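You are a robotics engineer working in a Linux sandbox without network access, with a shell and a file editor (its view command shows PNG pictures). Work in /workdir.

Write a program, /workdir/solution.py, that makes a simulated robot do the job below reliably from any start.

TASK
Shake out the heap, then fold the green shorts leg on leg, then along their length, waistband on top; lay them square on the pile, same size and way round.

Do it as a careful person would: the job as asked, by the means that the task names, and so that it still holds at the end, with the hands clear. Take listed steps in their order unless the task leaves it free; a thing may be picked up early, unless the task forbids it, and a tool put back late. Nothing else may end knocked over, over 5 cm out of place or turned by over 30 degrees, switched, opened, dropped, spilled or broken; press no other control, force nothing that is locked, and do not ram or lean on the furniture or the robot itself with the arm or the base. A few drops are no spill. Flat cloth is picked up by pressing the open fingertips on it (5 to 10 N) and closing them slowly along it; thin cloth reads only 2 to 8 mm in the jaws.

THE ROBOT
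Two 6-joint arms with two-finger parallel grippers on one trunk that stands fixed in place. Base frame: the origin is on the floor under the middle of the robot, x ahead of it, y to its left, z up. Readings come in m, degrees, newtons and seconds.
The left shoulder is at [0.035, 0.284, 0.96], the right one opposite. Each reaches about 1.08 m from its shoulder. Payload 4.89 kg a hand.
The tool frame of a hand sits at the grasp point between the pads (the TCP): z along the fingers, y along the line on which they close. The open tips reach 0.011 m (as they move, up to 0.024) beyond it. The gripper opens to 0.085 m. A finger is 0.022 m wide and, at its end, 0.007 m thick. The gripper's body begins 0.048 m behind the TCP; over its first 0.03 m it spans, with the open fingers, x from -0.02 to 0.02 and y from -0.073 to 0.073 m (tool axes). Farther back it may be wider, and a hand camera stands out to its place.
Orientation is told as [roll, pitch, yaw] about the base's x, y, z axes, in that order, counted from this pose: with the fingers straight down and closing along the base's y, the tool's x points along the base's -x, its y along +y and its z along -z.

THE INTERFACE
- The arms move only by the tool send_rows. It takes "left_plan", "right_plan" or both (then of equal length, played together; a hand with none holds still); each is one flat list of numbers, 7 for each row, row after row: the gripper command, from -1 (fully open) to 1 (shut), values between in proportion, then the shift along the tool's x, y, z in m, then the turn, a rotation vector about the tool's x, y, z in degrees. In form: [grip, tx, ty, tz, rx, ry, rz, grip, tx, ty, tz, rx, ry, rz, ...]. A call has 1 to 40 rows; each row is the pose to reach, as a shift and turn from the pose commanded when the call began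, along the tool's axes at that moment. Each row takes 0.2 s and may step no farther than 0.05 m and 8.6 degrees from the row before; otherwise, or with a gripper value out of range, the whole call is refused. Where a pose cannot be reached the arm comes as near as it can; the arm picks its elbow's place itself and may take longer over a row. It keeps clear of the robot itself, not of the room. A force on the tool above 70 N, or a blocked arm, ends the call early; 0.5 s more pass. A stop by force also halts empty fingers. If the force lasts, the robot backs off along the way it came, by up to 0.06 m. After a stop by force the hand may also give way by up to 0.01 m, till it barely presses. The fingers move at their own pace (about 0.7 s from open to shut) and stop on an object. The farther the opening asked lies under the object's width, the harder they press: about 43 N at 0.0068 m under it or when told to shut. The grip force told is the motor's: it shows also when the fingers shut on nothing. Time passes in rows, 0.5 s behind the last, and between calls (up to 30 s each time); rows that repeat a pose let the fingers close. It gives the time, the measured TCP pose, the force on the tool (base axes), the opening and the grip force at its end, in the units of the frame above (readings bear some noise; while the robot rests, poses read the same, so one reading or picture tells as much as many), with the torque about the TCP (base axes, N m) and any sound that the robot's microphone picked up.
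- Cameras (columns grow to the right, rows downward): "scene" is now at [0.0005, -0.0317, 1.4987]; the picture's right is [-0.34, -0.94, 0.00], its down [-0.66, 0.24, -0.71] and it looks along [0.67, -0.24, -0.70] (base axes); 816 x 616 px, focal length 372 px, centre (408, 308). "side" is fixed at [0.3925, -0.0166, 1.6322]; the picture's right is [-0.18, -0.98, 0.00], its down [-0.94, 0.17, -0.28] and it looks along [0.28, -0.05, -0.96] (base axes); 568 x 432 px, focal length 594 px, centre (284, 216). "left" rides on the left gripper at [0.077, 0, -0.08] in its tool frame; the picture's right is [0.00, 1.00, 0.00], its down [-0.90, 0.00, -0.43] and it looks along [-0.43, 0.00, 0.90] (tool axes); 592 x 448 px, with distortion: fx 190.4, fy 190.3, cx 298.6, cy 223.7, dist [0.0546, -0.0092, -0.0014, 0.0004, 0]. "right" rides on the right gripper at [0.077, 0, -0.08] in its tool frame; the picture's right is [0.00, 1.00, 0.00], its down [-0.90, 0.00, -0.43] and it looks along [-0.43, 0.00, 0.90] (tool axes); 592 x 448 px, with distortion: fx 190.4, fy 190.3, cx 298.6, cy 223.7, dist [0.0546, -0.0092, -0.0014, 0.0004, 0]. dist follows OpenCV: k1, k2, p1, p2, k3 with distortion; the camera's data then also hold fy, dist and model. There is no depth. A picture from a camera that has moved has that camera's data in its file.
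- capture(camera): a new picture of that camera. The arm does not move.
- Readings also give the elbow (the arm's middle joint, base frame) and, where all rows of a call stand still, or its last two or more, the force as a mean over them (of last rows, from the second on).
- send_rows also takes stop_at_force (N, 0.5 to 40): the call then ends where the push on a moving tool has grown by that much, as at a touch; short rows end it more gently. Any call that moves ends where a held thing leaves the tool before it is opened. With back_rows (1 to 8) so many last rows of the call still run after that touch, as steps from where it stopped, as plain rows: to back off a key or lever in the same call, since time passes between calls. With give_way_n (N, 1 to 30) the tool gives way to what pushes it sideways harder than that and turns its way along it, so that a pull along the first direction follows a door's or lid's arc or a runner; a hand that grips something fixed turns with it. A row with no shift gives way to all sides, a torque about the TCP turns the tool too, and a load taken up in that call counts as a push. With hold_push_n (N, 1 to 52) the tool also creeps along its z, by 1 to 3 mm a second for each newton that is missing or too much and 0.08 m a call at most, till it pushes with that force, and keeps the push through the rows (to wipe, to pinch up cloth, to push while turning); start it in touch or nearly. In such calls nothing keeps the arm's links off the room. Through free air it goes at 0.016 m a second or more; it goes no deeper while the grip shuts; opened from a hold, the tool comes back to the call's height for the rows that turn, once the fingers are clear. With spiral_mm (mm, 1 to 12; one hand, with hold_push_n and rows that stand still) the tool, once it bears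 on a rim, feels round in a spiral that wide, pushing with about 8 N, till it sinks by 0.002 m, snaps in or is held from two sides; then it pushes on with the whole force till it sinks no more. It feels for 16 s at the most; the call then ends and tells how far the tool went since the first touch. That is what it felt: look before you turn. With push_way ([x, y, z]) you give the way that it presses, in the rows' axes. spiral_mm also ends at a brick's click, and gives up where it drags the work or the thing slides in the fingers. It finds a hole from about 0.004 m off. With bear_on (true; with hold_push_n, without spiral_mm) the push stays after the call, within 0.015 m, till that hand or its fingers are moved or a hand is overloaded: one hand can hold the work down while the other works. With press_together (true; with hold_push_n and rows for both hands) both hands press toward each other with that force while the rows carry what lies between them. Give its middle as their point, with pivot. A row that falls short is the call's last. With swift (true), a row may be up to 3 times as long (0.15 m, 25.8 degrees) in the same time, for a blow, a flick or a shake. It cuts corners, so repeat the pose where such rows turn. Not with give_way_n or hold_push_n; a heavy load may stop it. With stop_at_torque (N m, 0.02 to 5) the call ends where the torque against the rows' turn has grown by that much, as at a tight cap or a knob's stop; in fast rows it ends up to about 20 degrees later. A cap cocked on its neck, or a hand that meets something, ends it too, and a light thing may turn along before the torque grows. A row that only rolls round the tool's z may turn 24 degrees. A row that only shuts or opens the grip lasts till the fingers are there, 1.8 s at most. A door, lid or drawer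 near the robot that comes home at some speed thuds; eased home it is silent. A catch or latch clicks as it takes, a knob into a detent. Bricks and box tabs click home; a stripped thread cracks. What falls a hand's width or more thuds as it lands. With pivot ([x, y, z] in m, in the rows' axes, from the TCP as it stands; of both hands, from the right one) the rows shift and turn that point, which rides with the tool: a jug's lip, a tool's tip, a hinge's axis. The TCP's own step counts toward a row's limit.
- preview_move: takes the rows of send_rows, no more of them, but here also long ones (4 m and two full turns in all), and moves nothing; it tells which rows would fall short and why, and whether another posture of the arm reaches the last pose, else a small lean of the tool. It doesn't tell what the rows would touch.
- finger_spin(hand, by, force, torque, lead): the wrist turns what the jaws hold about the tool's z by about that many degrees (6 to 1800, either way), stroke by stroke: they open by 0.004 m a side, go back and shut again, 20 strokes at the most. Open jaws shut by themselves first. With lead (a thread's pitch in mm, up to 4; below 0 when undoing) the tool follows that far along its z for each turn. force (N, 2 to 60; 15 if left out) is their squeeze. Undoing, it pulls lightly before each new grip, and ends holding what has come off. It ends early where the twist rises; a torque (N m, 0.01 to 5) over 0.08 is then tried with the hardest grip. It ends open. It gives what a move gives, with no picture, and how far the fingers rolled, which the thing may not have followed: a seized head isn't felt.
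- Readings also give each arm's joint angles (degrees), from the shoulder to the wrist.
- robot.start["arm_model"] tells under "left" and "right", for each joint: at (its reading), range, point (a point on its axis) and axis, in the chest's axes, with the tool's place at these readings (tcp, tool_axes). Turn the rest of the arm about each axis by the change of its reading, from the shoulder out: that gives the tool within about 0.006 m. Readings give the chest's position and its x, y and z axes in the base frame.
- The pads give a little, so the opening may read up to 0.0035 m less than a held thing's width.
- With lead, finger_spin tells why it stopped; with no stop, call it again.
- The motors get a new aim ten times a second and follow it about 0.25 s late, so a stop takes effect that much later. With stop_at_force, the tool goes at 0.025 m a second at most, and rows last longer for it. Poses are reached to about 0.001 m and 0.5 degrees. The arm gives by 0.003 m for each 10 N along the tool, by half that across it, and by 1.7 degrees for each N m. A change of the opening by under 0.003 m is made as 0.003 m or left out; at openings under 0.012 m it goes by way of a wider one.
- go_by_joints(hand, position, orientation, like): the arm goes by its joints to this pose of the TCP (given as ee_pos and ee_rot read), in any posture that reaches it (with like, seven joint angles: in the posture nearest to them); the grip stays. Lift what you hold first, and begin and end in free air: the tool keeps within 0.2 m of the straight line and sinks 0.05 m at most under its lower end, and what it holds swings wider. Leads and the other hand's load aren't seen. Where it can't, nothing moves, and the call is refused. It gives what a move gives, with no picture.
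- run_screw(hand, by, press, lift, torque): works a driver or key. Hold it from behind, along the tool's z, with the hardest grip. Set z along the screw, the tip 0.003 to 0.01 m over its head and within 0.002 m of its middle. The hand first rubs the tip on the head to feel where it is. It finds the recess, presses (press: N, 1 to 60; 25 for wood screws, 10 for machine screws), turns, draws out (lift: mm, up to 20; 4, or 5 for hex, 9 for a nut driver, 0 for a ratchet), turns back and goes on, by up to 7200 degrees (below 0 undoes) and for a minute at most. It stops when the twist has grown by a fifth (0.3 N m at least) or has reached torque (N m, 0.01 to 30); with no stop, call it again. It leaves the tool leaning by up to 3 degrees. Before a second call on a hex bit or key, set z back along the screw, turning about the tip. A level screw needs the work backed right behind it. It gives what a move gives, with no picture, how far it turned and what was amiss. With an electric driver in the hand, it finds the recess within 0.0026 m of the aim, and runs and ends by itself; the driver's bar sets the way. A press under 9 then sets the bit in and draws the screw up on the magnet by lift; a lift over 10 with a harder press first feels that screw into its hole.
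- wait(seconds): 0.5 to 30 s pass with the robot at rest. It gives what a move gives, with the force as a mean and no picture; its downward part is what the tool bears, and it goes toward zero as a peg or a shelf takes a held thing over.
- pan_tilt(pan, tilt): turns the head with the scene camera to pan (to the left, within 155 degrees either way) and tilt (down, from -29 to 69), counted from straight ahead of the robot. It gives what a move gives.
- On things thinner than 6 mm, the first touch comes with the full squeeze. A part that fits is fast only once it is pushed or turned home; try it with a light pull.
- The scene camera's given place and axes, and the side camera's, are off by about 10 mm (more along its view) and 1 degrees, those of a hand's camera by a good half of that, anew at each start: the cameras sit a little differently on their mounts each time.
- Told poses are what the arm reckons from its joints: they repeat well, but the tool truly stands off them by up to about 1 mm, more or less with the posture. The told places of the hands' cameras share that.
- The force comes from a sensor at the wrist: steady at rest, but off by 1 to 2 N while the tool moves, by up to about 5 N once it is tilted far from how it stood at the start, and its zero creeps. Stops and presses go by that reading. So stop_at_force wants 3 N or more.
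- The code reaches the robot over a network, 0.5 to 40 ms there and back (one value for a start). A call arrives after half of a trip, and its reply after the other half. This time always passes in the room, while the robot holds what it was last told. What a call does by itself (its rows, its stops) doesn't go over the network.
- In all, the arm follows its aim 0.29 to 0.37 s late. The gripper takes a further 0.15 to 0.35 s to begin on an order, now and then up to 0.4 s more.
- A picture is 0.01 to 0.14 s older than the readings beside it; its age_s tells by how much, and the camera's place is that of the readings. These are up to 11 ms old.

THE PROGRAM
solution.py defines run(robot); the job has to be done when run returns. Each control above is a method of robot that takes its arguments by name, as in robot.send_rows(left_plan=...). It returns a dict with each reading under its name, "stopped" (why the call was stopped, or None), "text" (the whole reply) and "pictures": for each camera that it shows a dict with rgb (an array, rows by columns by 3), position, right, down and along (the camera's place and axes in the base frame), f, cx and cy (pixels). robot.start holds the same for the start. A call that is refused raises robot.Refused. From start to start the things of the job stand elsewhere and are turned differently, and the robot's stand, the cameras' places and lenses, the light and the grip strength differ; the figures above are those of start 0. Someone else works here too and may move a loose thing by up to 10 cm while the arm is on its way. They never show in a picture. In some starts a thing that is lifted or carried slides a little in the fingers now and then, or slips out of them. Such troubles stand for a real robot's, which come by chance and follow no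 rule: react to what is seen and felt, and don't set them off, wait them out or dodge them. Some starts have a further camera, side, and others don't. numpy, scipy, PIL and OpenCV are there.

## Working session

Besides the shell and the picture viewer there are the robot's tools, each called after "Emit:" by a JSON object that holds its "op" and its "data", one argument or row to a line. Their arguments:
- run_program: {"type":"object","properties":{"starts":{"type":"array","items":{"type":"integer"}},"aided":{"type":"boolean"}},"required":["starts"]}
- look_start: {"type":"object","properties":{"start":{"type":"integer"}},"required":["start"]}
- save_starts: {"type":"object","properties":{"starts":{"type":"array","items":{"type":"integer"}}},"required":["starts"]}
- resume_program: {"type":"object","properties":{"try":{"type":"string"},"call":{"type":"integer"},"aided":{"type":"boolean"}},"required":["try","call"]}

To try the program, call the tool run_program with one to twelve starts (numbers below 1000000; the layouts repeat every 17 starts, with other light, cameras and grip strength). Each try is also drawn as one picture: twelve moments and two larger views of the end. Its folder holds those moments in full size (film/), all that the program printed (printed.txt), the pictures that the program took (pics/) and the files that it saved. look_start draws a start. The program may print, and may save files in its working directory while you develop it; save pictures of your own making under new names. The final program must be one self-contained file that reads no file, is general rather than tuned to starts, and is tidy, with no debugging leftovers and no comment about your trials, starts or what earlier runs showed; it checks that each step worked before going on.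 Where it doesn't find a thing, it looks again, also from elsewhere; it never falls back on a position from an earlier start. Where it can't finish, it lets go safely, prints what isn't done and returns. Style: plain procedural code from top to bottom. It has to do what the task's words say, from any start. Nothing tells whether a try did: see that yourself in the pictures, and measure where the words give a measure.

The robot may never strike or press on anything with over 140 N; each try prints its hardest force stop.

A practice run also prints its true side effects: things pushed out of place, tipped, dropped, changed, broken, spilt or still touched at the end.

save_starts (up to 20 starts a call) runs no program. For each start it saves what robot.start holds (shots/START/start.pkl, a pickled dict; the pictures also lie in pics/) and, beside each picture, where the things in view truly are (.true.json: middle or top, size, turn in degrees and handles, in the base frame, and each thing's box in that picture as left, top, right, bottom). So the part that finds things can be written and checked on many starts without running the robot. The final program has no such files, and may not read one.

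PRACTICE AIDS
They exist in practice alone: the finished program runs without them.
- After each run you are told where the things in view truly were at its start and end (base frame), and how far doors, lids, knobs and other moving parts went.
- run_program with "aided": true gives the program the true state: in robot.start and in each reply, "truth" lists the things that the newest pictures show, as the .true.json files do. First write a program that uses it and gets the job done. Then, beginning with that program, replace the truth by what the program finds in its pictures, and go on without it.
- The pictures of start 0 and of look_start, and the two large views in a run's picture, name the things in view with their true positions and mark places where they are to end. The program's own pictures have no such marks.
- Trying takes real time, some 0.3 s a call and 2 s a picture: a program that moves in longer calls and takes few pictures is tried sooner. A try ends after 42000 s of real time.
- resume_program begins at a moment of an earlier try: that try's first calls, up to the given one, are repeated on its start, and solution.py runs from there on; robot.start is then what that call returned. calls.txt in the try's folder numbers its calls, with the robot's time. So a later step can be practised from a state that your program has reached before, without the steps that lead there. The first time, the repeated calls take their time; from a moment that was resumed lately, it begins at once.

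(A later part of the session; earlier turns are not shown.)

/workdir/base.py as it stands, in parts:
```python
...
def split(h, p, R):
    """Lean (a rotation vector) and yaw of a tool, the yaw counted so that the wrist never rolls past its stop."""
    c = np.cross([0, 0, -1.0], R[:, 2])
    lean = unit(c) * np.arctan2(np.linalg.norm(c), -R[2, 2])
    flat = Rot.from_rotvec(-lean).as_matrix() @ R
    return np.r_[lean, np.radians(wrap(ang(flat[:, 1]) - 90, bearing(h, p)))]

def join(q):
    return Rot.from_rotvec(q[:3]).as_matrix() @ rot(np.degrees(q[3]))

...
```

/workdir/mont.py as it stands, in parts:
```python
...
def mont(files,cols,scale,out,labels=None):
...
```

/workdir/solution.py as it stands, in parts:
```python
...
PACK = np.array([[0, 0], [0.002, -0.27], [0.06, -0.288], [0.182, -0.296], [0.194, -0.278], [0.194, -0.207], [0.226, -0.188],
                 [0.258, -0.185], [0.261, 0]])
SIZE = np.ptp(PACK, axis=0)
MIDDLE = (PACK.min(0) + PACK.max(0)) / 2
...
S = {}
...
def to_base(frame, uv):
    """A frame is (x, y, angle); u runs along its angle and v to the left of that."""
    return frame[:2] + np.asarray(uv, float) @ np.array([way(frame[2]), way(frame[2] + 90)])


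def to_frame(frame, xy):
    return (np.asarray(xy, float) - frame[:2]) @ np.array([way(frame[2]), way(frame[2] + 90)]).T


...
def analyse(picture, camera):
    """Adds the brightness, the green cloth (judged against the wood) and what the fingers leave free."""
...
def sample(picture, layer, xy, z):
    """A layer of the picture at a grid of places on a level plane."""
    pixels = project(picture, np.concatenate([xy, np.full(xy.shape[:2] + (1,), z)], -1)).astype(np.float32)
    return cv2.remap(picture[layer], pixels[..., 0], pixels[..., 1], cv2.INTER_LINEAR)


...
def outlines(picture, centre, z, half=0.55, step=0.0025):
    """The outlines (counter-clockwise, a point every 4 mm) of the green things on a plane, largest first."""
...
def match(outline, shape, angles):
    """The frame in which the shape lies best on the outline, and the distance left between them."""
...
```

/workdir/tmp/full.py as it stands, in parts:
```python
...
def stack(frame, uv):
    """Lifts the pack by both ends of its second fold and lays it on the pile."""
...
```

Emit:
{"op": "run_program", "data": {
  "starts": [137,138,139,141,142,143,144,145,148,149,150,152],
  "aided": false
}}

```text
start 137: the program ran to its end; ended at 535 s after 217 calls; force stops 0; side effects: none; picture: runs/023_start137/film.png
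truly, at the start (base frame, m): green hiking shorts middle [0.767, 0.003, 0.773], its own corners (two of the hem, then the upper outer ends) [[0.72, 0.015, 0.741], [0.721, -0.102, 0.741], [0.829, -0.121, 0.745], [0.861, 0.027, 0.743]], the middle of its top edge [0.785, -0.074, 0.741], 19% lying open; folded green shorts middle [0.671, 0.523, 0.773], turned -104.0 degrees; folded green shorts middle [0.671, 0.534, 0.757], turned -107.0 degrees; pile board middle [0.676, 0.528, 0.744], turned -105.0 degrees
truly, at the end (base frame, m): green hiking shorts middle [0.667, 0.555, 0.792], its own corners (two of the hem, then the upper outer ends) [[0.667, 0.421, 0.783], [0.72, 0.405, 0.787], [0.792, 0.464, 0.792], [0.784, 0.497, 0.815]], the middle of its top edge [0.843, 0.639, 0.788], 30% lying open; folded green shorts middle [0.673, 0.528, 0.773], turned -105.0 degrees; folded green shorts middle [0.673, 0.539, 0.757], turned -107.0 degrees; pile board middle [0.678, 0.532, 0.744], turned -106.0 degrees
Starting over: the shorts do not lie flat

start 138: the program ran to its end; ended at 380 s after 158 calls; force stops 0; side effects: none; picture: runs/023_start138/film.png
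truly, at the start (base frame, m): green hiking shorts middle [0.792, -0.047, 0.773], its own corners (two of the hem, then the upper outer ends) [[0.751, -0.021, 0.741], [0.713, -0.132, 0.741], [0.809, -0.185, 0.745], [0.888, -0.057, 0.743]], the middle of its top edge [0.783, -0.127, 0.741], 19% lying open; folded green shorts middle [0.751, 0.352, 0.773], turned -97.0 degrees
truly, at the end (base frame, m): green hiking shorts middle [0.744, 0.366, 0.793], its own corners (two of the hem, then the upper outer ends) [[0.794, 0.268, 0.785], [0.81, 0.235, 0.785], [0.885, 0.296, 0.785], [0.859, 0.304, 0.805]], the middle of its top edge [0.905, 0.475, 0.793], 30% lying open; folded green shorts middle [0.749, 0.352, 0.773], turned -97.0 degrees; folded green shorts middle [0.743, 0.36, 0.757], turned -99.0 degrees; pile board middle [0.754, 0.357, 0.744], turned -98.0 degrees

start 139: the program ran to its end; ended at 645 s after 266 calls; force stops 0; side effects: none; picture: runs/023_start139/film.png
truly, at the start (base frame, m): green hiking shorts middle [0.692, -0.054, 0.773], its own corners (two of the hem, then the upper outer ends) [[0.652, -0.026, 0.741], [0.611, -0.136, 0.741], [0.705, -0.192, 0.745], [0.788, -0.066, 0.743]], the middle of its top edge [0.681, -0.133, 0.741], 19% lying open; folded green shorts middle [0.663, 0.394, 0.773], turned -78.0 degrees; folded green shorts middle [0.657, 0.399, 0.757], turned -80.0 degrees; pile board middle [0.665, 0.4, 0.744], turned -79.0 degrees
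truly, at the end (base frame, m): green hiking shorts middle [0.642, 0.405, 0.793], its own corners (two of the hem, then the upper outer ends) [[0.782, 0.28, 0.783], [0.712, 0.323, 0.782], [0.761, 0.403, 0.817], [0.767, 0.388, 0.807]], the middle of its top edge [0.752, 0.554, 0.787], 29% lying open; folded green shorts middle [0.661, 0.394, 0.773], turned -78.0 degrees; folded green shorts middle [0.656, 0.4, 0.757], turned -81.0 degrees; pile board middle [0.664, 0.401, 0.744], turned -79.0 degrees
Starting over: the shorts stick out over the pile

start 141: the program ran to its end; ended at 936 s after 377 calls; force stops 0; side effects: none; picture: runs/023_start141/film.png
truly, at the start (base frame, m): green hiking shorts middle [0.671, -0.013, 0.773], its own corners (two of the hem, then the upper outer ends) [[0.623, -0.005, 0.741], [0.632, -0.122, 0.741], [0.741, -0.133, 0.745], [0.763, 0.016, 0.743]], the middle of its top edge [0.694, -0.089, 0.741], 19% lying open; folded green shorts middle [0.648, 0.513, 0.773], turned -87.0 degrees
truly, at the end (base frame, m): green hiking shorts middle [0.631, 0.534, 0.792], its own corners (two of the hem, then the upper outer ends) [[0.717, 0.374, 0.784], [0.687, 0.384, 0.785], [0.763, 0.483, 0.805], [0.768, 0.511, 0.782]], the middle of its top edge [0.78, 0.651, 0.802], 29% lying open; folded green shorts middle [0.647, 0.513, 0.773], turned -88.0 degrees; folded green shorts middle [0.639, 0.511, 0.757], turned -91.0 degrees; pile board middle [0.651, 0.519, 0.744], turned -89.0 degrees
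Taking hold anew: the right hand has no cloth
Starting over: the shorts do not lie flat
Starting over: the waistband does not show

start 142: the program ran to its end; ended at 303 s after 136 calls; force stops 0; side effects: none; picture: runs/023_start142/film.png
truly, at the start (base frame, m): green hiking shorts middle [0.702, 0.031, 0.773], its own corners (two of the hem, then the upper outer ends) [[0.656, 0.047, 0.741], [0.645, -0.07, 0.741], [0.751, -0.099, 0.745], [0.798, 0.044, 0.743]], the middle of its top edge [0.712, -0.048, 0.741], 19% lying open; folded green shorts middle [0.705, 0.553, 0.773], turned -71.0 degrees; folded green shorts middle [0.693, 0.563, 0.757], turned -73.0 degrees; pile board middle [0.707, 0.56, 0.744], turned -72.0 degrees
truly, at the end (base frame, m): green hiking shorts middle [0.688, 0.57, 0.793], its own corners (two of the hem, then the upper outer ends) [[0.763, 0.453, 0.788], [0.831, 0.468, 0.782], [0.841, 0.551, 0.785], [0.801, 0.568, 0.814]], the middle of its top edge [0.794, 0.729, 0.798], 30% lying open; folded green shorts middle [0.706, 0.557, 0.773], turned -72.0 degrees; folded green shorts middle [0.696, 0.565, 0.757], turned -75.0 degrees; pile board middle [0.708, 0.563, 0.744], turned -73.0 degrees

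start 143: the program ran to its end; ended at 482 s after 202 calls; force stops 0; side effects: none; picture: runs/023_start143/film.png
truly, at the start (base frame, m): green hiking shorts middle [0.694, 0.039, 0.773], its own corners (two of the hem, then the upper outer ends) [[0.646, 0.038, 0.741], [0.679, -0.075, 0.741], [0.788, -0.062, 0.745], [0.778, 0.088, 0.743]], the middle of its top edge [0.733, -0.03, 0.741], 19% lying open; folded green shorts middle [0.672, 0.459, 0.773], turned -71.0 degrees; folded green shorts middle [0.66, 0.469, 0.757], turned -74.0 degrees; pile board middle [0.674, 0.466, 0.744], turned -72.0 degrees
truly, at the end (base frame, m): green hiking shorts middle [0.652, 0.481, 0.792], its own corners (two of the hem, then the upper outer ends) [[0.769, 0.346, 0.782], [0.742, 0.379, 0.783], [0.795, 0.491, 0.811], [0.809, 0.498, 0.783]], the middle of its top edge [0.748, 0.654, 0.791], 31% lying open; folded green shorts middle [0.672, 0.462, 0.773], turned -71.0 degrees; folded green shorts middle [0.661, 0.471, 0.757], turned -74.0 degrees; pile board middle [0.674, 0.468, 0.744], turned -72.0 degrees

start 144: the program ran to its end; ended at 260 s after 110 calls; force stops 0; side effects: none; picture: runs/023_start144/film.png
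truly, at the start (base frame, m): green hiking shorts middle [0.709, -0.038, 0.773], its own corners (two of the hem, then the upper outer ends) [[0.662, -0.031, 0.741], [0.673, -0.148, 0.741], [0.783, -0.156, 0.745], [0.801, -0.006, 0.743]], the middle of its top edge [0.735, -0.114, 0.741], 18% lying open; folded green shorts middle [0.674, 0.489, 0.773], turned -80.0 degrees; folded green shorts middle [0.669, 0.493, 0.757], turned -82.0 degrees; pile board middle [0.677, 0.495, 0.744], turned -81.0 degrees
truly, at the end (base frame, m): green hiking shorts middle [0.654, 0.508, 0.793], its own corners (two of the hem, then the upper outer ends) [[0.746, 0.422, 0.79], [0.761, 0.377, 0.783], [0.806, 0.481, 0.785], [0.779, 0.48, 0.808]], the middle of its top edge [0.77, 0.652, 0.801], 28% lying open; folded green shorts middle [0.672, 0.49, 0.773], turned -81.0 degrees; folded green shorts middle [0.666, 0.494, 0.757], turned -84.0 degrees; pile board middle [0.675, 0.496, 0.744], turned -83.0 degrees

start 145: the program ran to its end; ended at 662 s after 278 calls; force stops 0; side effects: none; picture: runs/023_start145/film.png
truly, at the start (base frame, m): green hiking shorts middle [0.68, -0.016, 0.773], its own corners (two of the hem, then the upper outer ends) [[0.635, 0.001, 0.741], [0.621, -0.116, 0.741], [0.727, -0.147, 0.745], [0.776, -0.004, 0.743]], the middle of its top edge [0.689, -0.096, 0.741], 19% lying open; folded green shorts middle [0.695, 0.409, 0.773], turned -84.0 degrees; folded green shorts middle [0.689, 0.41, 0.757], turned -87.0 degrees; pile board middle [0.699, 0.414, 0.744], turned -85.0 degrees
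truly, at the end (base frame, m): green hiking shorts middle [0.677, 0.422, 0.794], its own corners (two of the hem, then the upper outer ends) [[0.785, 0.302, 0.786], [0.72, 0.365, 0.789], [0.808, 0.4, 0.831], [0.82, 0.392, 0.811]], the middle of its top edge [0.815, 0.552, 0.798], 29% lying open; folded green shorts middle [0.696, 0.408, 0.773], turned -84.0 degrees; folded green shorts middle [0.689, 0.41, 0.757], turned -87.0 degrees; pile board middle [0.699, 0.414, 0.744], turned -85.0 degrees
Starting over: the shorts stick out over the pile

start 148: the program ran to its end; ended at 291 s after 122 calls; force stops 0; side effects: none; picture: runs/023_start148/film.png
truly, at the start (base frame, m): green hiking shorts middle [0.569, -0.062, 0.773], its own corners (two of the hem, then the upper outer ends) [[0.544, -0.021, 0.741], [0.462, -0.105, 0.741], [0.526, -0.194, 0.745], [0.652, -0.111, 0.743]], the middle of its top edge [0.528, -0.13, 0.741], 18% lying open
truly, at the end (base frame, m): green hiking shorts middle [0.959, 0.362, 0.793], its own corners (two of the hem, then the upper outer ends) [[0.95, 0.224, 0.803], [0.976, 0.206, 0.782], [1.058, 0.246, 0.787], [1.059, 0.285, 0.824]], the middle of its top edge [1.144, 0.407, 0.792], 29% lying open; folded green shorts middle [0.964, 0.335, 0.773], turned -117.0 degrees; folded green shorts middle [0.963, 0.349, 0.757], turned -119.0 degrees; pile board middle [0.97, 0.338, 0.744], turned -118.0 degrees

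start 149: the program ran to its end; ended at 316 s after 128 calls; force stops 0; side effects: none; picture: runs/023_start149/film.png
truly, at the start (base frame, m): green hiking shorts middle [0.573, 0.204, 0.773], its own corners (two of the hem, then the upper outer ends) [[0.525, 0.194, 0.741], [0.578, 0.089, 0.741], [0.684, 0.121, 0.745], [0.646, 0.267, 0.743]], the middle of its top edge [0.624, 0.143, 0.741], 19% lying open; folded green shorts middle [0.489, 0.74, 0.773], turned -98.0 degrees; folded green shorts middle [0.483, 0.748, 0.757], turned -101.0 degrees; pile board middle [0.493, 0.744, 0.744], turned -99.0 degrees
truly, at the end (base frame, m): green hiking shorts middle [0.464, 0.763, 0.796], its own corners (two of the hem, then the upper outer ends) [[0.464, 0.669, 0.782], [0.54, 0.628, 0.784], [0.592, 0.69, 0.783], [0.583, 0.699, 0.821]], the middle of its top edge [0.626, 0.864, 0.799], 28% lying open; folded green shorts middle [0.48, 0.744, 0.773], turned -97.0 degrees; folded green shorts middle [0.474, 0.752, 0.757], turned -100.0 degrees; pile board middle [0.485, 0.749, 0.744], turned -99.0 degrees

start 150: the program ran to its end; ended at 341 s after 144 calls; force stops 0; side effects: none; picture: runs/023_start150/film.png
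truly, at the start (base frame, m): green hiking shorts middle [0.802, 0.126, 0.773], its own corners (two of the hem, then the upper outer ends) [[0.757, 0.144, 0.741], [0.743, 0.027, 0.741], [0.849, -0.004, 0.745], [0.898, 0.138, 0.743]], the middle of its top edge [0.811, 0.047, 0.741], 19% lying open; folded green shorts middle [0.793, 0.517, 0.773], turned -81.0 degrees; folded green shorts middle [0.787, 0.52, 0.757], turned -84.0 degrees; pile board middle [0.796, 0.523, 0.744], turned -82.0 degrees
truly, at the end (base frame, m): green hiking shorts middle [0.77, 0.533, 0.794], its own corners (two of the hem, then the upper outer ends) [[0.863, 0.435, 0.784], [0.845, 0.396, 0.785], [0.885, 0.526, 0.832], [0.91, 0.526, 0.79]], the middle of its top edge [0.906, 0.672, 0.797], 30% lying open; folded green shorts middle [0.793, 0.522, 0.773], turned -83.0 degrees; folded green shorts middle [0.786, 0.524, 0.757], turned -85.0 degrees; pile board middle [0.796, 0.527, 0.744], turned -84.0 degrees

start 152: the program ran to its end; ended at 305 s after 129 calls; force stops 0; side effects: none; picture: runs/023_start152/film.png
truly, at the start (base frame, m): green hiking shorts middle [0.781, 0.09, 0.773], its own corners (two of the hem, then the upper outer ends) [[0.741, 0.118, 0.741], [0.699, 0.008, 0.741], [0.793, -0.049, 0.745], [0.877, 0.077, 0.743]], the middle of its top edge [0.77, 0.011, 0.741], 19% lying open; folded green shorts middle [0.754, 0.522, 0.773], turned -98.0 degrees; folded green shorts middle [0.749, 0.53, 0.757], turned -100.0 degrees; pile board middle [0.759, 0.526, 0.744], turned -99.0 degrees
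truly, at the end (base frame, m): green hiking shorts middle [0.75, 0.549, 0.792], its own corners (two of the hem, then the upper outer ends) [[0.793, 0.416, 0.787], [0.817, 0.42, 0.786], [0.884, 0.481, 0.782], [0.87, 0.513, 0.816]], the middle of its top edge [0.909, 0.661, 0.791], 30% lying open; folded green shorts middle [0.755, 0.526, 0.773], turned -97.0 degrees; folded green shorts middle [0.748, 0.533, 0.757], turned -99.0 degrees; pile board middle [0.759, 0.53, 0.744], turned -98.0 degrees
```

```bash
cd /workdir && cmp solution.py tmp/src023/solution.py && cmp solution.py runs/023_start137/solution.py; ls runs/023_start144 runs/023_start144/pics | tr '\n' ' '; echo; cat runs/023_start144/printed.txt; f=$(ls runs/023_start144/pics/*left.json | tail -1); cat $f; echo; tail -25 runs/023_start144/calls.txt; cat mont.py
```

```text
runs/023_start144: calls.txt film film.png pics printed.txt solution.py  runs/023_start144/pics: 000_left.json 000_left.png 000_right.json 000_right.png 000_scene.json 000_scene.png 000_side.json 000_side.png 003_left.json 003_left.png 004_right.json 004_right.png 005_scene.json 005_scene.png 013_left.json 013_left.png 015_left.json 015_left.png 019_left.json 019_left.png 022_right.json 022_right.png 031_scene.json 031_scene.png 033_right.json 033_right.png 043_scene.json 043_scene.png 045_left.json 045_left.png 055_scene.json 055_scene.png 061_right.json 061_right.png 066_left.json 066_left.png 082_left.json 082_left.png 093_right.json 093_right.png 097_right.json 097_right.png 102_left.json 102_left.png 105_left.json 105_left.png 113_left.json 113_left.png 115_left.json 115_left.png 128_left.json 128_left.png 130_left.json 130_left.png 138_left.json 138_left.png 
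{"position": [0.6309, 0.4879, 1.1918], "right": [-0.144, 0.9896, -0.0048], "down": [0.8917, 0.1319, 0.433], "along": [0.4291, 0.0581, -0.9014], "f": 190.4, "cx": 298.6, "cy": 223.7, "fy": 190.3, "dist": [0.0546, -0.0092, -0.0014, 0.0004, 0], "model": "radial", "age_s": 0.035}
86 209.2 s send_rows
87 212.1 s send_rows
88 212.1 s capture
89 215.9 s send_rows
90 216.0 s capture
91 220.1 s send_rows
92 221.3 s send_rows
93 226.6 s send_rows
94 229.2 s send_rows
95 230.3 s send_rows
96 233.9 s send_rows
97 237.6 s send_rows
98 239.2 s send_rows
99 240.9 s send_rows
100 244.5 s send_rows
101 244.6 s capture
102 245.5 s send_rows
103 245.5 s capture
104 248.7 s send_rows
105 249.8 s send_rows
106 253.4 s send_rows
107 255.6 s send_rows
108 257.2 s send_rows
109 260.1 s send_rows
110 260.1 s capture
import sys,cv2,numpy as np
def mont(files,cols,scale,out,labels=None):
    ims=[cv2.imread(f) if isinstance(f,str) else f for f in files]
    ims=[cv2.resize(i,None,fx=scale,fy=scale,interpolation=cv2.INTER_AREA if scale<1 else cv2.INTER_CUBIC) for i in ims]
    h=max(i.shape[0] for i in ims);w=max(i.shape[1] for i in ims)
    rows=(len(ims)+cols-1)//cols
    M=np.zeros((rows*h,cols*w,3),np.uint8)
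    for k,i in enumerate(ims):
        r,c=divmod(k,cols);M[r*h:r*h+i.shape[0],c*w:c*w+i.shape[1]]=i
        l=labels[k] if labels else (files[k][-28:] if isinstance(files[k],str) else str(k))
        cv2.putText(M,l,(c*w+3,r*h+14),0,0.45,(0,0,255),1)
    cv2.imwrite(out,M)
if __name__=='__main__':
    mont(sys.argv[4:],int(sys.argv[2]),float(sys.argv[3]),sys.argv[1])
```

```bash
cd /workdir && cat > ends023.py <<'E'
# start: (H0,H1,W0,W1,N, top garment centre xy, yaw)
ENDS={
137:([[0.667,0.421,0.783],[0.72,0.405,0.787],[0.792,0.464,0.792],[0.784,0.497,0.815],[0.843,0.639,0.788]],(0.673,0.528,-105)),
138:([[0.794,0.268,0.785],[0.81,0.235,0.785],[0.885,0.296,0.785],[0.859,0.304,0.805],[0.905,0.475,0.793]],(0.749,0.352,-97)),
139:([[0.782,0.28,0.783],[0.712,0.323,0.782],[0.761,0.403,0.817],[0.767,0.388,0.807],[0.752,0.554,0.787]],(0.661,0.394,-78)),
141:([[0.717,0.374,0.784],[0.687,0.384,0.785],[0.763,0.483,0.805],[0.768,0.511,0.782],[0.78,0.651,0.802]],(0.647,0.513,-88)),
142:([[0.763,0.453,0.788],[0.831,0.468,0.782],[0.841,0.551,0.785],[0.801,0.568,0.814],[0.794,0.729,0.798]],(0.706,0.557,-72)),
143:([[0.769,0.346,0.782],[0.742,0.379,0.783],[0.795,0.491,0.811],[0.809,0.498,0.783],[0.748,0.654,0.791]],(0.672,0.462,-71)),
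144:([[0.746,0.422,0.79],[0.761,0.377,0.783],[0.806,0.481,0.785],[0.779,0.48,0.808],[0.77,0.652,0.801]],(0.672,0.49,-81)),
145:([[0.785,0.302,0.786],[0.72,0.365,0.789],[0.808,0.4,0.831],[0.82,0.392,0.811],[0.815,0.552,0.798]],(0.696,0.408,-84)),
148:([[0.95,0.224,0.803],[0.976,0.206,0.782],[1.058,0.246,0.787],[1.059,0.285,0.824],[1.144,0.407,0.792]],(0.964,0.335,-117)),
149:([[0.464,0.669,0.782],[0.54,0.628,0.784],[0.592,0.69,0.783],[0.583,0.699,0.821],[0.626,0.864,0.799]],(0.48,0.744,-97)),
150:([[0.863,0.435,0.784],[0.845,0.396,0.785],[0.885,0.526,0.832],[0.91,0.526,0.79],[0.906,0.672,0.797]],(0.793,0.522,-83)),
152:([[0.793,0.416,0.787],[0.817,0.42,0.786],[0.884,0.481,0.782],[0.87,0.513,0.816],[0.909,0.661,0.791]],(0.755,0.526,-97)),
}
E
cat > fin.py <<'E'
import sys,glob,json,importlib,cv2,numpy as np
import solution as so
from solution import *
from mont import mont
# fin.py run px [starts] : the last left picture of each try, from above in the true frame of the pile
def load(f):
    p={k:(np.array(v) if isinstance(v,list) else v) for k,v in json.load(open(f[:-4]+'.json')).items()}
    p['rgb']=cv2.imread(f)[...,::-1].copy();S['wood']={};return analyse(p,f[:-4].split('_')[-1])
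if __name__=='__main__':
    run,size=sys.argv[1],int(sys.argv[2]);E=importlib.import_module('ends'+run).ENDS;ims=[];lab=[]
    for s in (map(int,sys.argv[3].split(',')) if len(sys.argv)>3 else E):
        P,(x,y,yaw)=E[s];P=np.array(P);a=yaw+90-1.5
        fr=np.r_[to_base(np.array([x,y,a]),[-0.132,0.152]),a]
        p=load(sorted(glob.glob(f'runs/{run}_start{s}/pics/*_left.png'))[-1])
        c,half=MIDDLE,.21;m=np.linspace(half,-half,size);xy=to_base(fr,np.stack(np.meshgrid(m,m,indexing='ij'),-1)+c)
        im=sample(p,'rgb',xy,.795)[...,::-1].astype(np.float32);g=np.median(im[sample(p,'green',xy,.795)>.5]);im=np.clip(im*120/g,0,255).astype(np.uint8).copy()
        px=lambda uv:((half-(np.array(uv)-c))/(2*half)*(size-1))[...,::-1].round().astype(np.int32)
        cv2.polylines(im,[px(PACK)],True,(0,0,255),1)
        uv=to_frame(fr,P[:,:2])
        for q,col in zip(uv,[(255,0,0)]*2+[(0,255,255)]*2+[(255,0,255)]): cv2.circle(im,tuple(px(q).tolist()),3,col,-1)
        ring=min(outlines(p,to_base(fr,c),.795),key=lambda r:np.linalg.norm(r.mean(0)-to_base(fr,c)));r=to_frame(fr,ring)
        print(s,'u %4.0f %4.0f v %4.0f %4.0f size %3.0f x %3.0f |'%tuple(1000*np.r_[r[:,0].min(),r[:,0].max(),r[:,1].max(),r[:,1].min(),np.ptp(r,axis=0)]),' '.join('%s(%4.0f %4.0f %2.0f)'%(n,*1000*q,1000*(z-.781)) for n,q,z in zip('HHWWN',uv,P[:,2])))
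        ims.append(im);lab.append(str(s))
    mont(ims,4 if size<450 else 3,1,'tmp/a.png',lab)
E
python fin.py 023 400
```

```text
137 u   -5  262 v    6 -291 size 267 x 296 | H( 157 -256  2) H( 212 -257  6) W( 264 -180 11) W( 247 -150 34) N( 263    3  7)
138 u   -6  270 v    6 -292 size 275 x 299 | H( 189 -228  4) H( 210 -259  4) W( 275 -187  4) W( 248 -183 24) N( 268   -7 12)
139 u    4  270 v   14 -285 size 266 x 299 | H( 230 -286  2) H( 169 -231  1) W( 232 -161 36) W( 235 -177 26) N( 251  -11  6)
141 u   -0  267 v   -2 -289 size 267 x 287 | H( 201 -292  3) H( 171 -281  4) W( 248 -183 24) W( 253 -155  1) N( 266  -15 21)
142 u   -3  273 v    1 -297 size 276 x 298 | H( 157 -268  7) H( 227 -273  1) W( 260 -196  4) W( 226 -168 33) N( 265  -12 17)
143 u   -3  272 v    6 -298 size 275 x 304 | H( 190 -292  1) H( 174 -252  2) W( 258 -161 30) W( 273 -159  2) N( 262    8 10)
144 u   -9  261 v   12 -288 size 270 x 300 | H( 196 -229  9) H( 205 -276  2) W( 264 -178  4) W( 237 -176 27) N( 250   -4 20)
145 u  -15  257 v    2 -284 size 271 x 286 | H( 212 -265  5) H( 153 -197  8) W( 243 -169 50) W( 254 -178 30) N( 262  -18 17)
148 u  -10  262 v    9 -291 size 272 x 299 | H( 173 -256 22) H( 204 -260  1) W( 257 -185  6) W( 239 -151 43) N( 256   -3 11)
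149 u   -2  264 v    5 -301 size 267 x 306 | H( 127 -229  1) H( 208 -258  3) W( 251 -189  2) W( 241 -181 40) N( 259  -12 18)
150 u  -18  263 v    9 -300 size 281 x 309 | H( 193 -245  3) H( 172 -282  4) W( 224 -157 51) W( 249 -159  9) N( 259  -14 16)
152 u   -8  264 v   14 -282 size 272 x 296 | H( 186 -255  6) H( 209 -248  5) W( 266 -177  1) W( 248 -148 35) N( 264    4 10)
```

View /workdir/tmp/a.png

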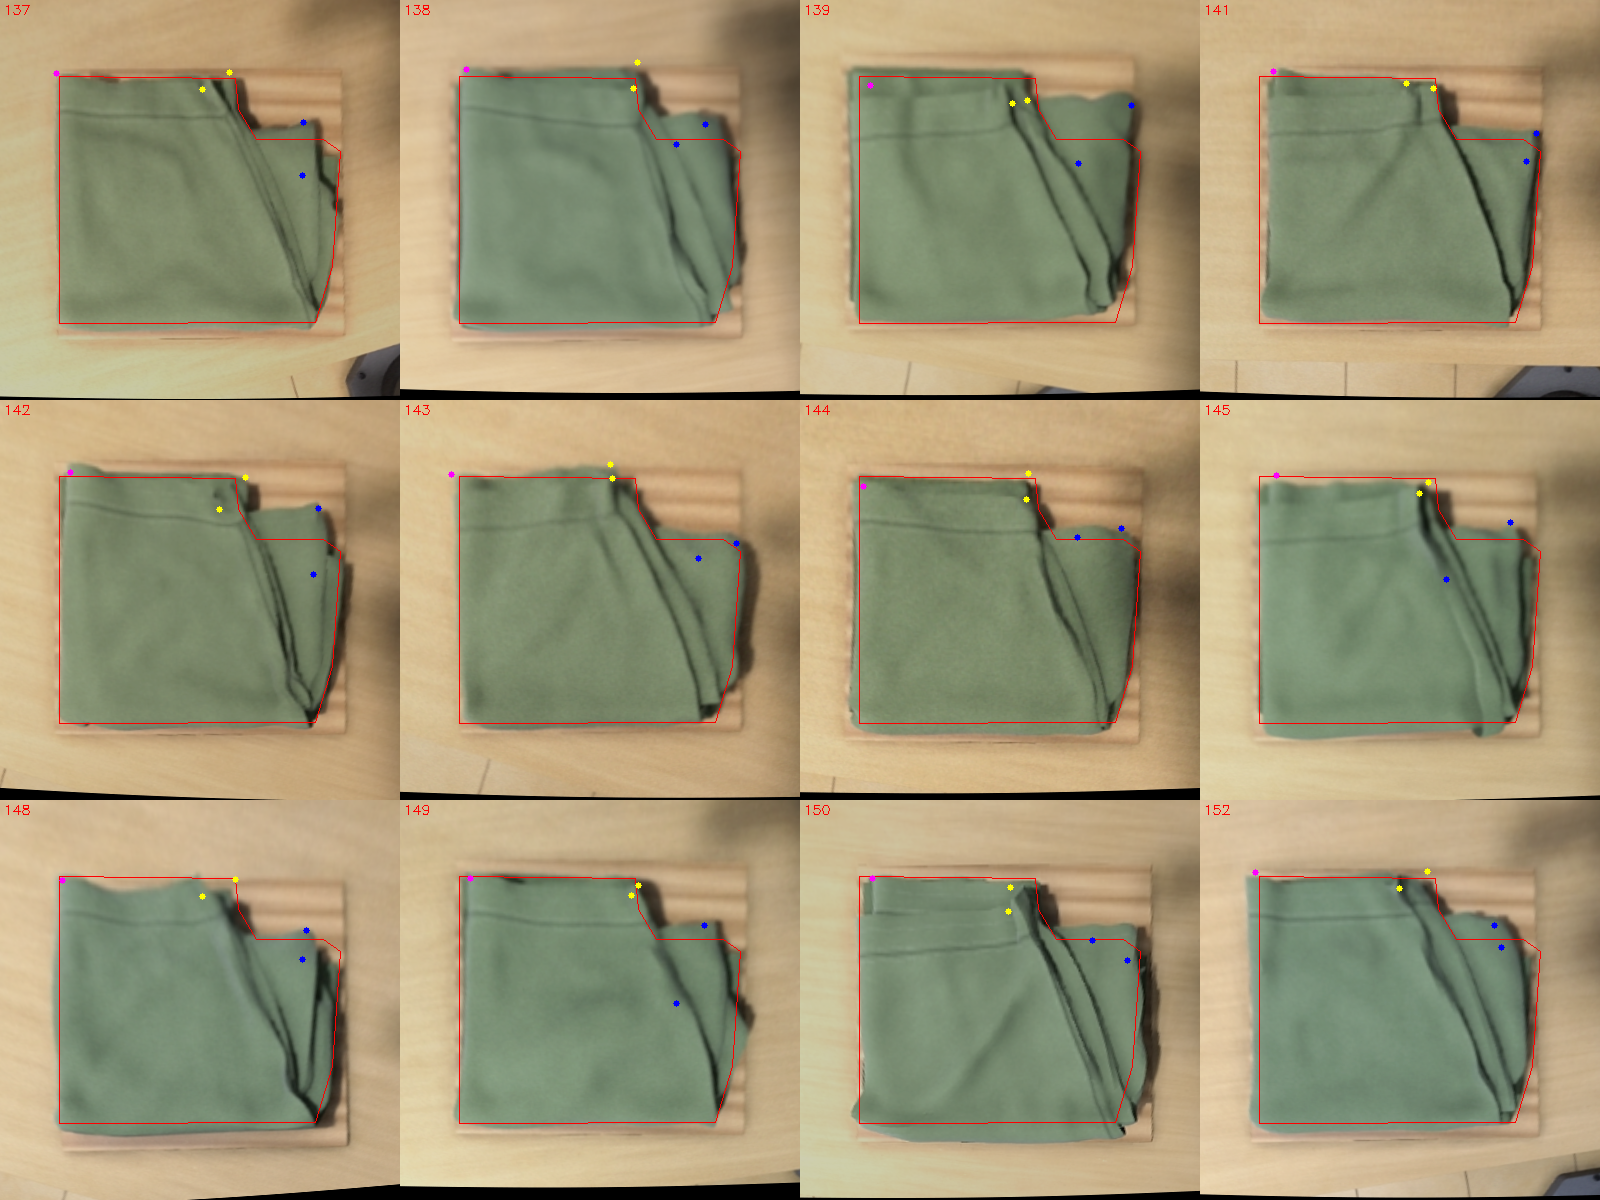

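```bash
cd /workdir && cat > fin2.py <<'E'
import sys,glob,json,importlib,cv2,numpy as np
from solution import *
from fin import load
from mont import mont
# fin2.py run px starts : every stack against the bare pile as seen from the same place before
run,size=sys.argv[1],int(sys.argv[2]);ims=[];lab=[]
for s in sys.argv[3].split(','):
    fs=sorted(glob.glob(f'runs/{run}_start{s}/pics/*_left.png'))[1:];J=[json.load(open(f[:-4]+'.json')) for f in fs]
    num=[int(f.split('/')[-1][:3]) for f in fs];found=[]
    for k in range(2,len(fs)):
        # bare pile, half, stack: first and third are taken from nearly the same place
        if np.linalg.norm(np.subtract(J[k]['position'],J[k-2]['position']))<.06 and 12<=num[k]-num[k-1]<=24 and num[k-1]-num[k-2]<=3 and abs(J[k]['position'][2]-1.19)<.03: found.append(k)
    for k in found:
        a,b=load(fs[k-2]),load(fs[k]);c0=b['position'][:2]
        fits=[match(r,PACK,range(-40,41,20)) for r in outlines(a,c0,.78) if np.linalg.norm(r.mean(0)-c0)<.25]
        if not fits: continue
        fr,err=min(fits,key=lambda f:f[1]);mid=to_base(fr,MIDDLE)
        r=to_frame(fr,min(outlines(b,mid,.795),key=lambda r:np.linalg.norm(r.mean(0)-mid)))
        out=1000*np.array([-r[:,0].min(),r[:,0].max()-SIZE[0],r[:,1].max(),-r[:,1].min()-SIZE[1]])
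        print(s,num[k],'last' if k==found[-1] else 'redo','fit %.4f'%err,'beyond near/far/left/right %3.0f %3.0f %3.0f %3.0f'%tuple(out),'size %3.0f x %3.0f'%tuple(1000*np.ptp(r,axis=0)))
        c,half=MIDDLE,.19;m=np.linspace(half,-half,size);xy=to_base(fr,np.stack(np.meshgrid(m,m,indexing='ij'),-1)+c)
        im=sample(b,'rgb',xy,.795)[...,::-1].astype(np.float32);g=np.median(im[sample(b,'green',xy,.795)>.5]);im=np.clip(im*125/g,0,255).astype(np.uint8).copy()
        px=lambda uv:((half-(np.array(uv)-c))/(2*half)*(size-1))[...,::-1].round().astype(np.int32)
        cv2.polylines(im,[px(PACK)],True,(0,0,255),1)
        for d,col in ((.015,(255,0,0)),(-.025,(0,255,255))): cv2.polylines(im,[px(MIDDLE+(SIZE/2+d)*[[1,1],[1,-1],[-1,-1],[-1,1]])],True,col,1)
        ims.append(im);lab.append(s+('' if k==found[-1] else ' (redone)'))
mont(ims,4,1,'tmp/a.png',lab)
E
python fin2.py 023 400 137,138,139,141,142,143,144,145,148,149,150,152
```

```text
137 245 last fit 0.0021 beyond near/far/left/right   2   5   6  -6 size 268 x 295
138 182 last fit 0.0036 beyond near/far/left/right   2  11   0   2 size 274 x 298
139 140 redo fit 0.0038 beyond near/far/left/right  12   9  27   7 size 282 x 330
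139 298 last fit 0.0039 beyond near/far/left/right   6  -2   0   1 size 265 x 297
141 411 last fit 0.0030 beyond near/far/left/right   2   2  -0 -10 size 266 x 286
142 150 last fit 0.0035 beyond near/far/left/right   5  10  -1   2 size 276 x 297
143 229 last fit 0.0031 beyond near/far/left/right   4  11   6   3 size 275 x 305
144 128 last fit 0.0055 beyond near/far/left/right   7   1   2   0 size 269 x 298
145 186 last fit 0.0020 beyond near/far/left/right   6  14  43  -6 size 281 x 333
148 140 last fit 0.0026 beyond near/far/left/right   3   8   3  -4 size 272 x 295
149 142 last fit 0.0037 beyond near/far/left/right   5  -1   4   6 size 265 x 306
150 158 last fit 0.0052 beyond near/far/left/right  13   5  11   2 size 280 x 309
152 149 last fit 0.0030 beyond near/far/left/right   2   7   6  -7 size 270 x 295
```

View /workdir/tmp/a.png

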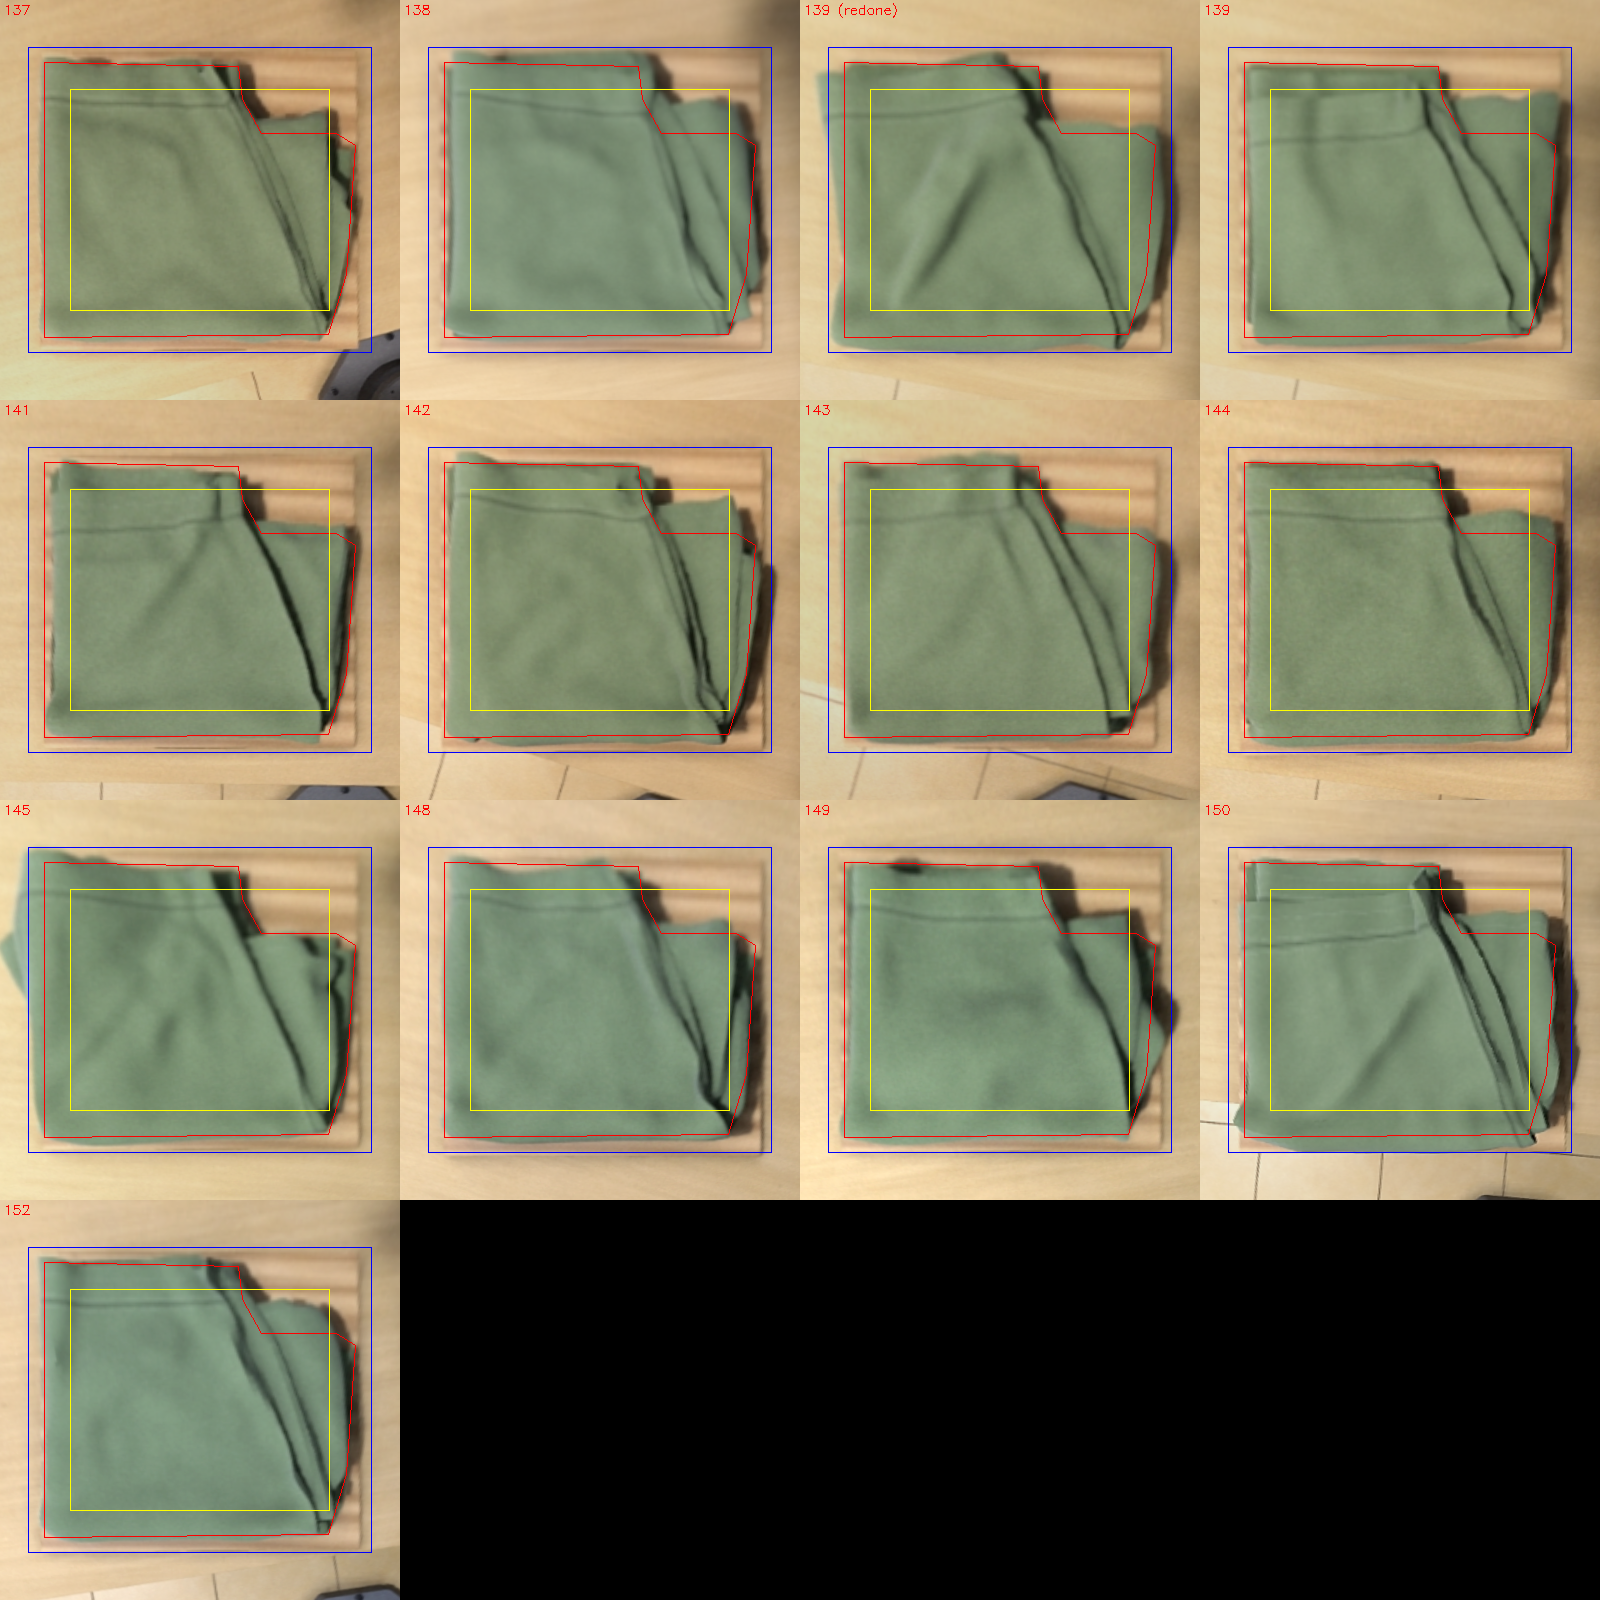

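```bash
cd /workdir; ls; ls runs | tail -30; cmp solution.py tmp/src023/solution.py; wc -l solution.py; ls runs/023_start145/pics | tail -30; cat runs/023_start145/printed.txt; cat fin2.py
```

```text
base.py
build.sh
crop.py
e1.py
e10.py
e11.py
e12.py
e13.py
e14.py
e15.py
e16.py
e17.py
e18.py
e19.py
e2.py
e20.py
e3.py
e4.py
e5.py
e6.py
e7.py
e8.py
e9.py
ed.py
ends023.py
fin.py
fin2.py
final.sh
fl.py
fw.py
geo.py
hc.py
hp.py
hs.py
mk.sh
mock.py
mock2.py
mock3.py
mont.py
pics
pl.py
plog.py
runs
shots
sk.py
sm.py
sn.py
solution.py
sp.py
src
st.py
start0
te.py
tmp
tv.py
wz.py
021_start109
021_start110
021_start111
021_start114
021_start115
021_start118
022_start119
022_start121
022_start123
022_start124
022_start126
022_start129
022_start130
022_start131
022_start132
022_start133
022_start134
022_start135
023_start137
023_start138
023_start139
023_start141
023_start142
023_start143
023_start144
023_start145
023_start148
023_start149
023_start150
023_start152
1277 solution.py
239_right.json
239_right.png
243_left.json
243_left.png
257_left.json
257_left.png
265_right.json
265_right.png
270_right.json
270_right.png
274_right.json
274_right.png
278_right.json
278_right.png
283_right.json
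283_right.png
287_left.json
287_left.png
289_left.json
289_left.png
297_left.json
297_left.png
299_left.json
299_left.png
310_left.json
310_left.png
312_left.json
312_left.png
320_left.json
320_left.png
Starting over: the shorts stick out over the pile
import sys,glob,json,importlib,cv2,numpy as np
from solution import *
from fin import load
from mont import mont
# fin2.py run px starts : every stack against the bare pile as seen from the same place before
run,size=sys.argv[1],int(sys.argv[2]);ims=[];lab=[]
for s in sys.argv[3].split(','):
    fs=sorted(glob.glob(f'runs/{run}_start{s}/pics/*_left.png'))[1:];J=[json.load(open(f[:-4]+'.json')) for f in fs]
    num=[int(f.split('/')[-1][:3]) for f in fs];found=[]
    for k in range(2,len(fs)):
        # bare pile, half, stack: first and third are taken from nearly the same place
        if np.linalg.norm(np.subtract(J[k]['position'],J[k-2]['position']))<.06 and 12<=num[k]-num[k-1]<=24 and num[k-1]-num[k-2]<=3 and abs(J[k]['position'][2]-1.19)<.03: found.append(k)
    for k in found:
        a,b=load(fs[k-2]),load(fs[k]);c0=b['position'][:2]
        fits=[match(r,PACK,range(-40,41,20)) for r in outlines(a,c0,.78) if np.linalg.norm(r.mean(0)-c0)<.25]
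        if not fits: continue
        fr,err=min(fits,key=lambda f:f[1]);mid=to_base(fr,MIDDLE)
        r=to_frame(fr,min(outlines(b,mid,.795),key=lambda r:np.linalg.norm(r.mean(0)-mid)))
        out=1000*np.array([-r[:,0].min(),r[:,0].max()-SIZE[0],r[:,1].max(),-r[:,1].min()-SIZE[1]])
        print(s,num[k],'last' if k==found[-1] else 'redo','fit %.4f'%err,'beyond near/far/left/right %3.0f %3.0f %3.0f %3.0f'%tuple(out),'size %3.0f x %3.0f'%tuple(1000*np.ptp(r,axis=0)))
        c,half=MIDDLE,.19;m=np.linspace(half,-half,size);xy=to_base(fr,np.stack(np.meshgrid(m,m,indexing='ij'),-1)+c)
        im=sample(b,'rgb',xy,.795)[...,::-1].astype(np.float32);g=np.median(im[sample(b,'green',xy,.795)>.5]);im=np.clip(im*125/g,0,255).astype(np.uint8).copy()
        px=lambda uv:((half-(np.array(uv)-c))/(2*half)*(size-1))[...,::-1].round().astype(np.int32)
        cv2.polylines(im,[px(PACK)],True,(0,0,255),1)
        for d,col in ((.015,(255,0,0)),(-.025,(0,255,255))): cv2.polylines(im,[px(MIDDLE+(SIZE/2+d)*[[1,1],[1,-1],[-1,-1],[-1,1]])],True,col,1)
        ims.append(im);lab.append(s+('' if k==found[-1] else ' (redone)'))
mont(ims,4,1,'tmp/a.png',lab)
```

```bash
cd /workdir; python3 - <<'E'
import glob,json
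for f in sorted(glob.glob('runs/023_start145/pics/*_left.json')):
    j=json.load(open(f));print(f.split('/')[-1],[round(x,3) for x in j['position']])
E
ls runs/023_start145; tail -30 runs/023_start145/calls.txt | cut -c1-150
```

```text
000_left.json [0.52, 0.246, 1.127]
003_left.json [0.53, 0.35, 1.337]
013_left.json [0.682, 0.374, 1.192]
016_left.json [0.667, 0.448, 1.191]
020_left.json [0.649, 0.408, 1.192]
029_left.json [0.631, 0.608, 1.192]
054_left.json [0.67, 0.053, 1.093]
069_left.json [0.764, 0.142, 1.096]
084_left.json [0.793, 0.194, 1.103]
124_left.json [0.763, 0.091, 1.096]
128_left.json [0.73, 0.105, 1.148]
142_left.json [0.619, 0.113, 1.294]
161_left.json [0.632, -0.011, 1.234]
163_left.json [0.629, 0.61, 1.191]
171_left.json [0.65, 0.329, 1.191]
173_left.json [0.633, -0.011, 1.236]
186_left.json [0.654, 0.324, 1.191]
199_left.json [0.656, 0.324, 1.191]
207_left.json [0.633, 0.608, 1.19]
227_left.json [0.67, 0.052, 1.09]
243_left.json [0.724, 0.051, 1.135]
257_left.json [0.618, 0.116, 1.294]
287_left.json [0.632, -0.01, 1.234]
289_left.json [0.634, 0.606, 1.191]
297_left.json [0.636, 0.348, 1.192]
299_left.json [0.633, -0.01, 1.236]
310_left.json [0.638, 0.342, 1.191]
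312_left.json [0.637, 0.343, 1.192]
320_left.json [0.647, 0.405, 1.191]
calls.txt
film
film.png
pics
printed.txt
solution.py
249 598.6 s capture
250 601.7 s send_rows
251 603.6 s send_rows
252 607.3 s send_rows
253 611.0 s send_rows
254 612.6 s send_rows
255 616.4 s send_rows
256 616.4 s capture
257 619.7 s send_rows
258 619.8 s capture
259 624.0 s send_rows
260 625.2 s send_rows
261 629.9 s send_rows
262 632.6 s send_rows
263 633.7 s send_rows
264 636.9 s send_rows
265 640.7 s send_rows
266 642.1 s send_rows
267 643.8 s send_rows
268 647.1 s send_rows
269 647.1 s capture
270 648.1 s send_rows
271 648.1 s capture
272 651.1 s send_rows
273 652.3 s send_rows
274 656.0 s send_rows
275 657.7 s send_rows
276 659.3 s send_rows
277 662.4 s send_rows
278 662.5 s capture
```

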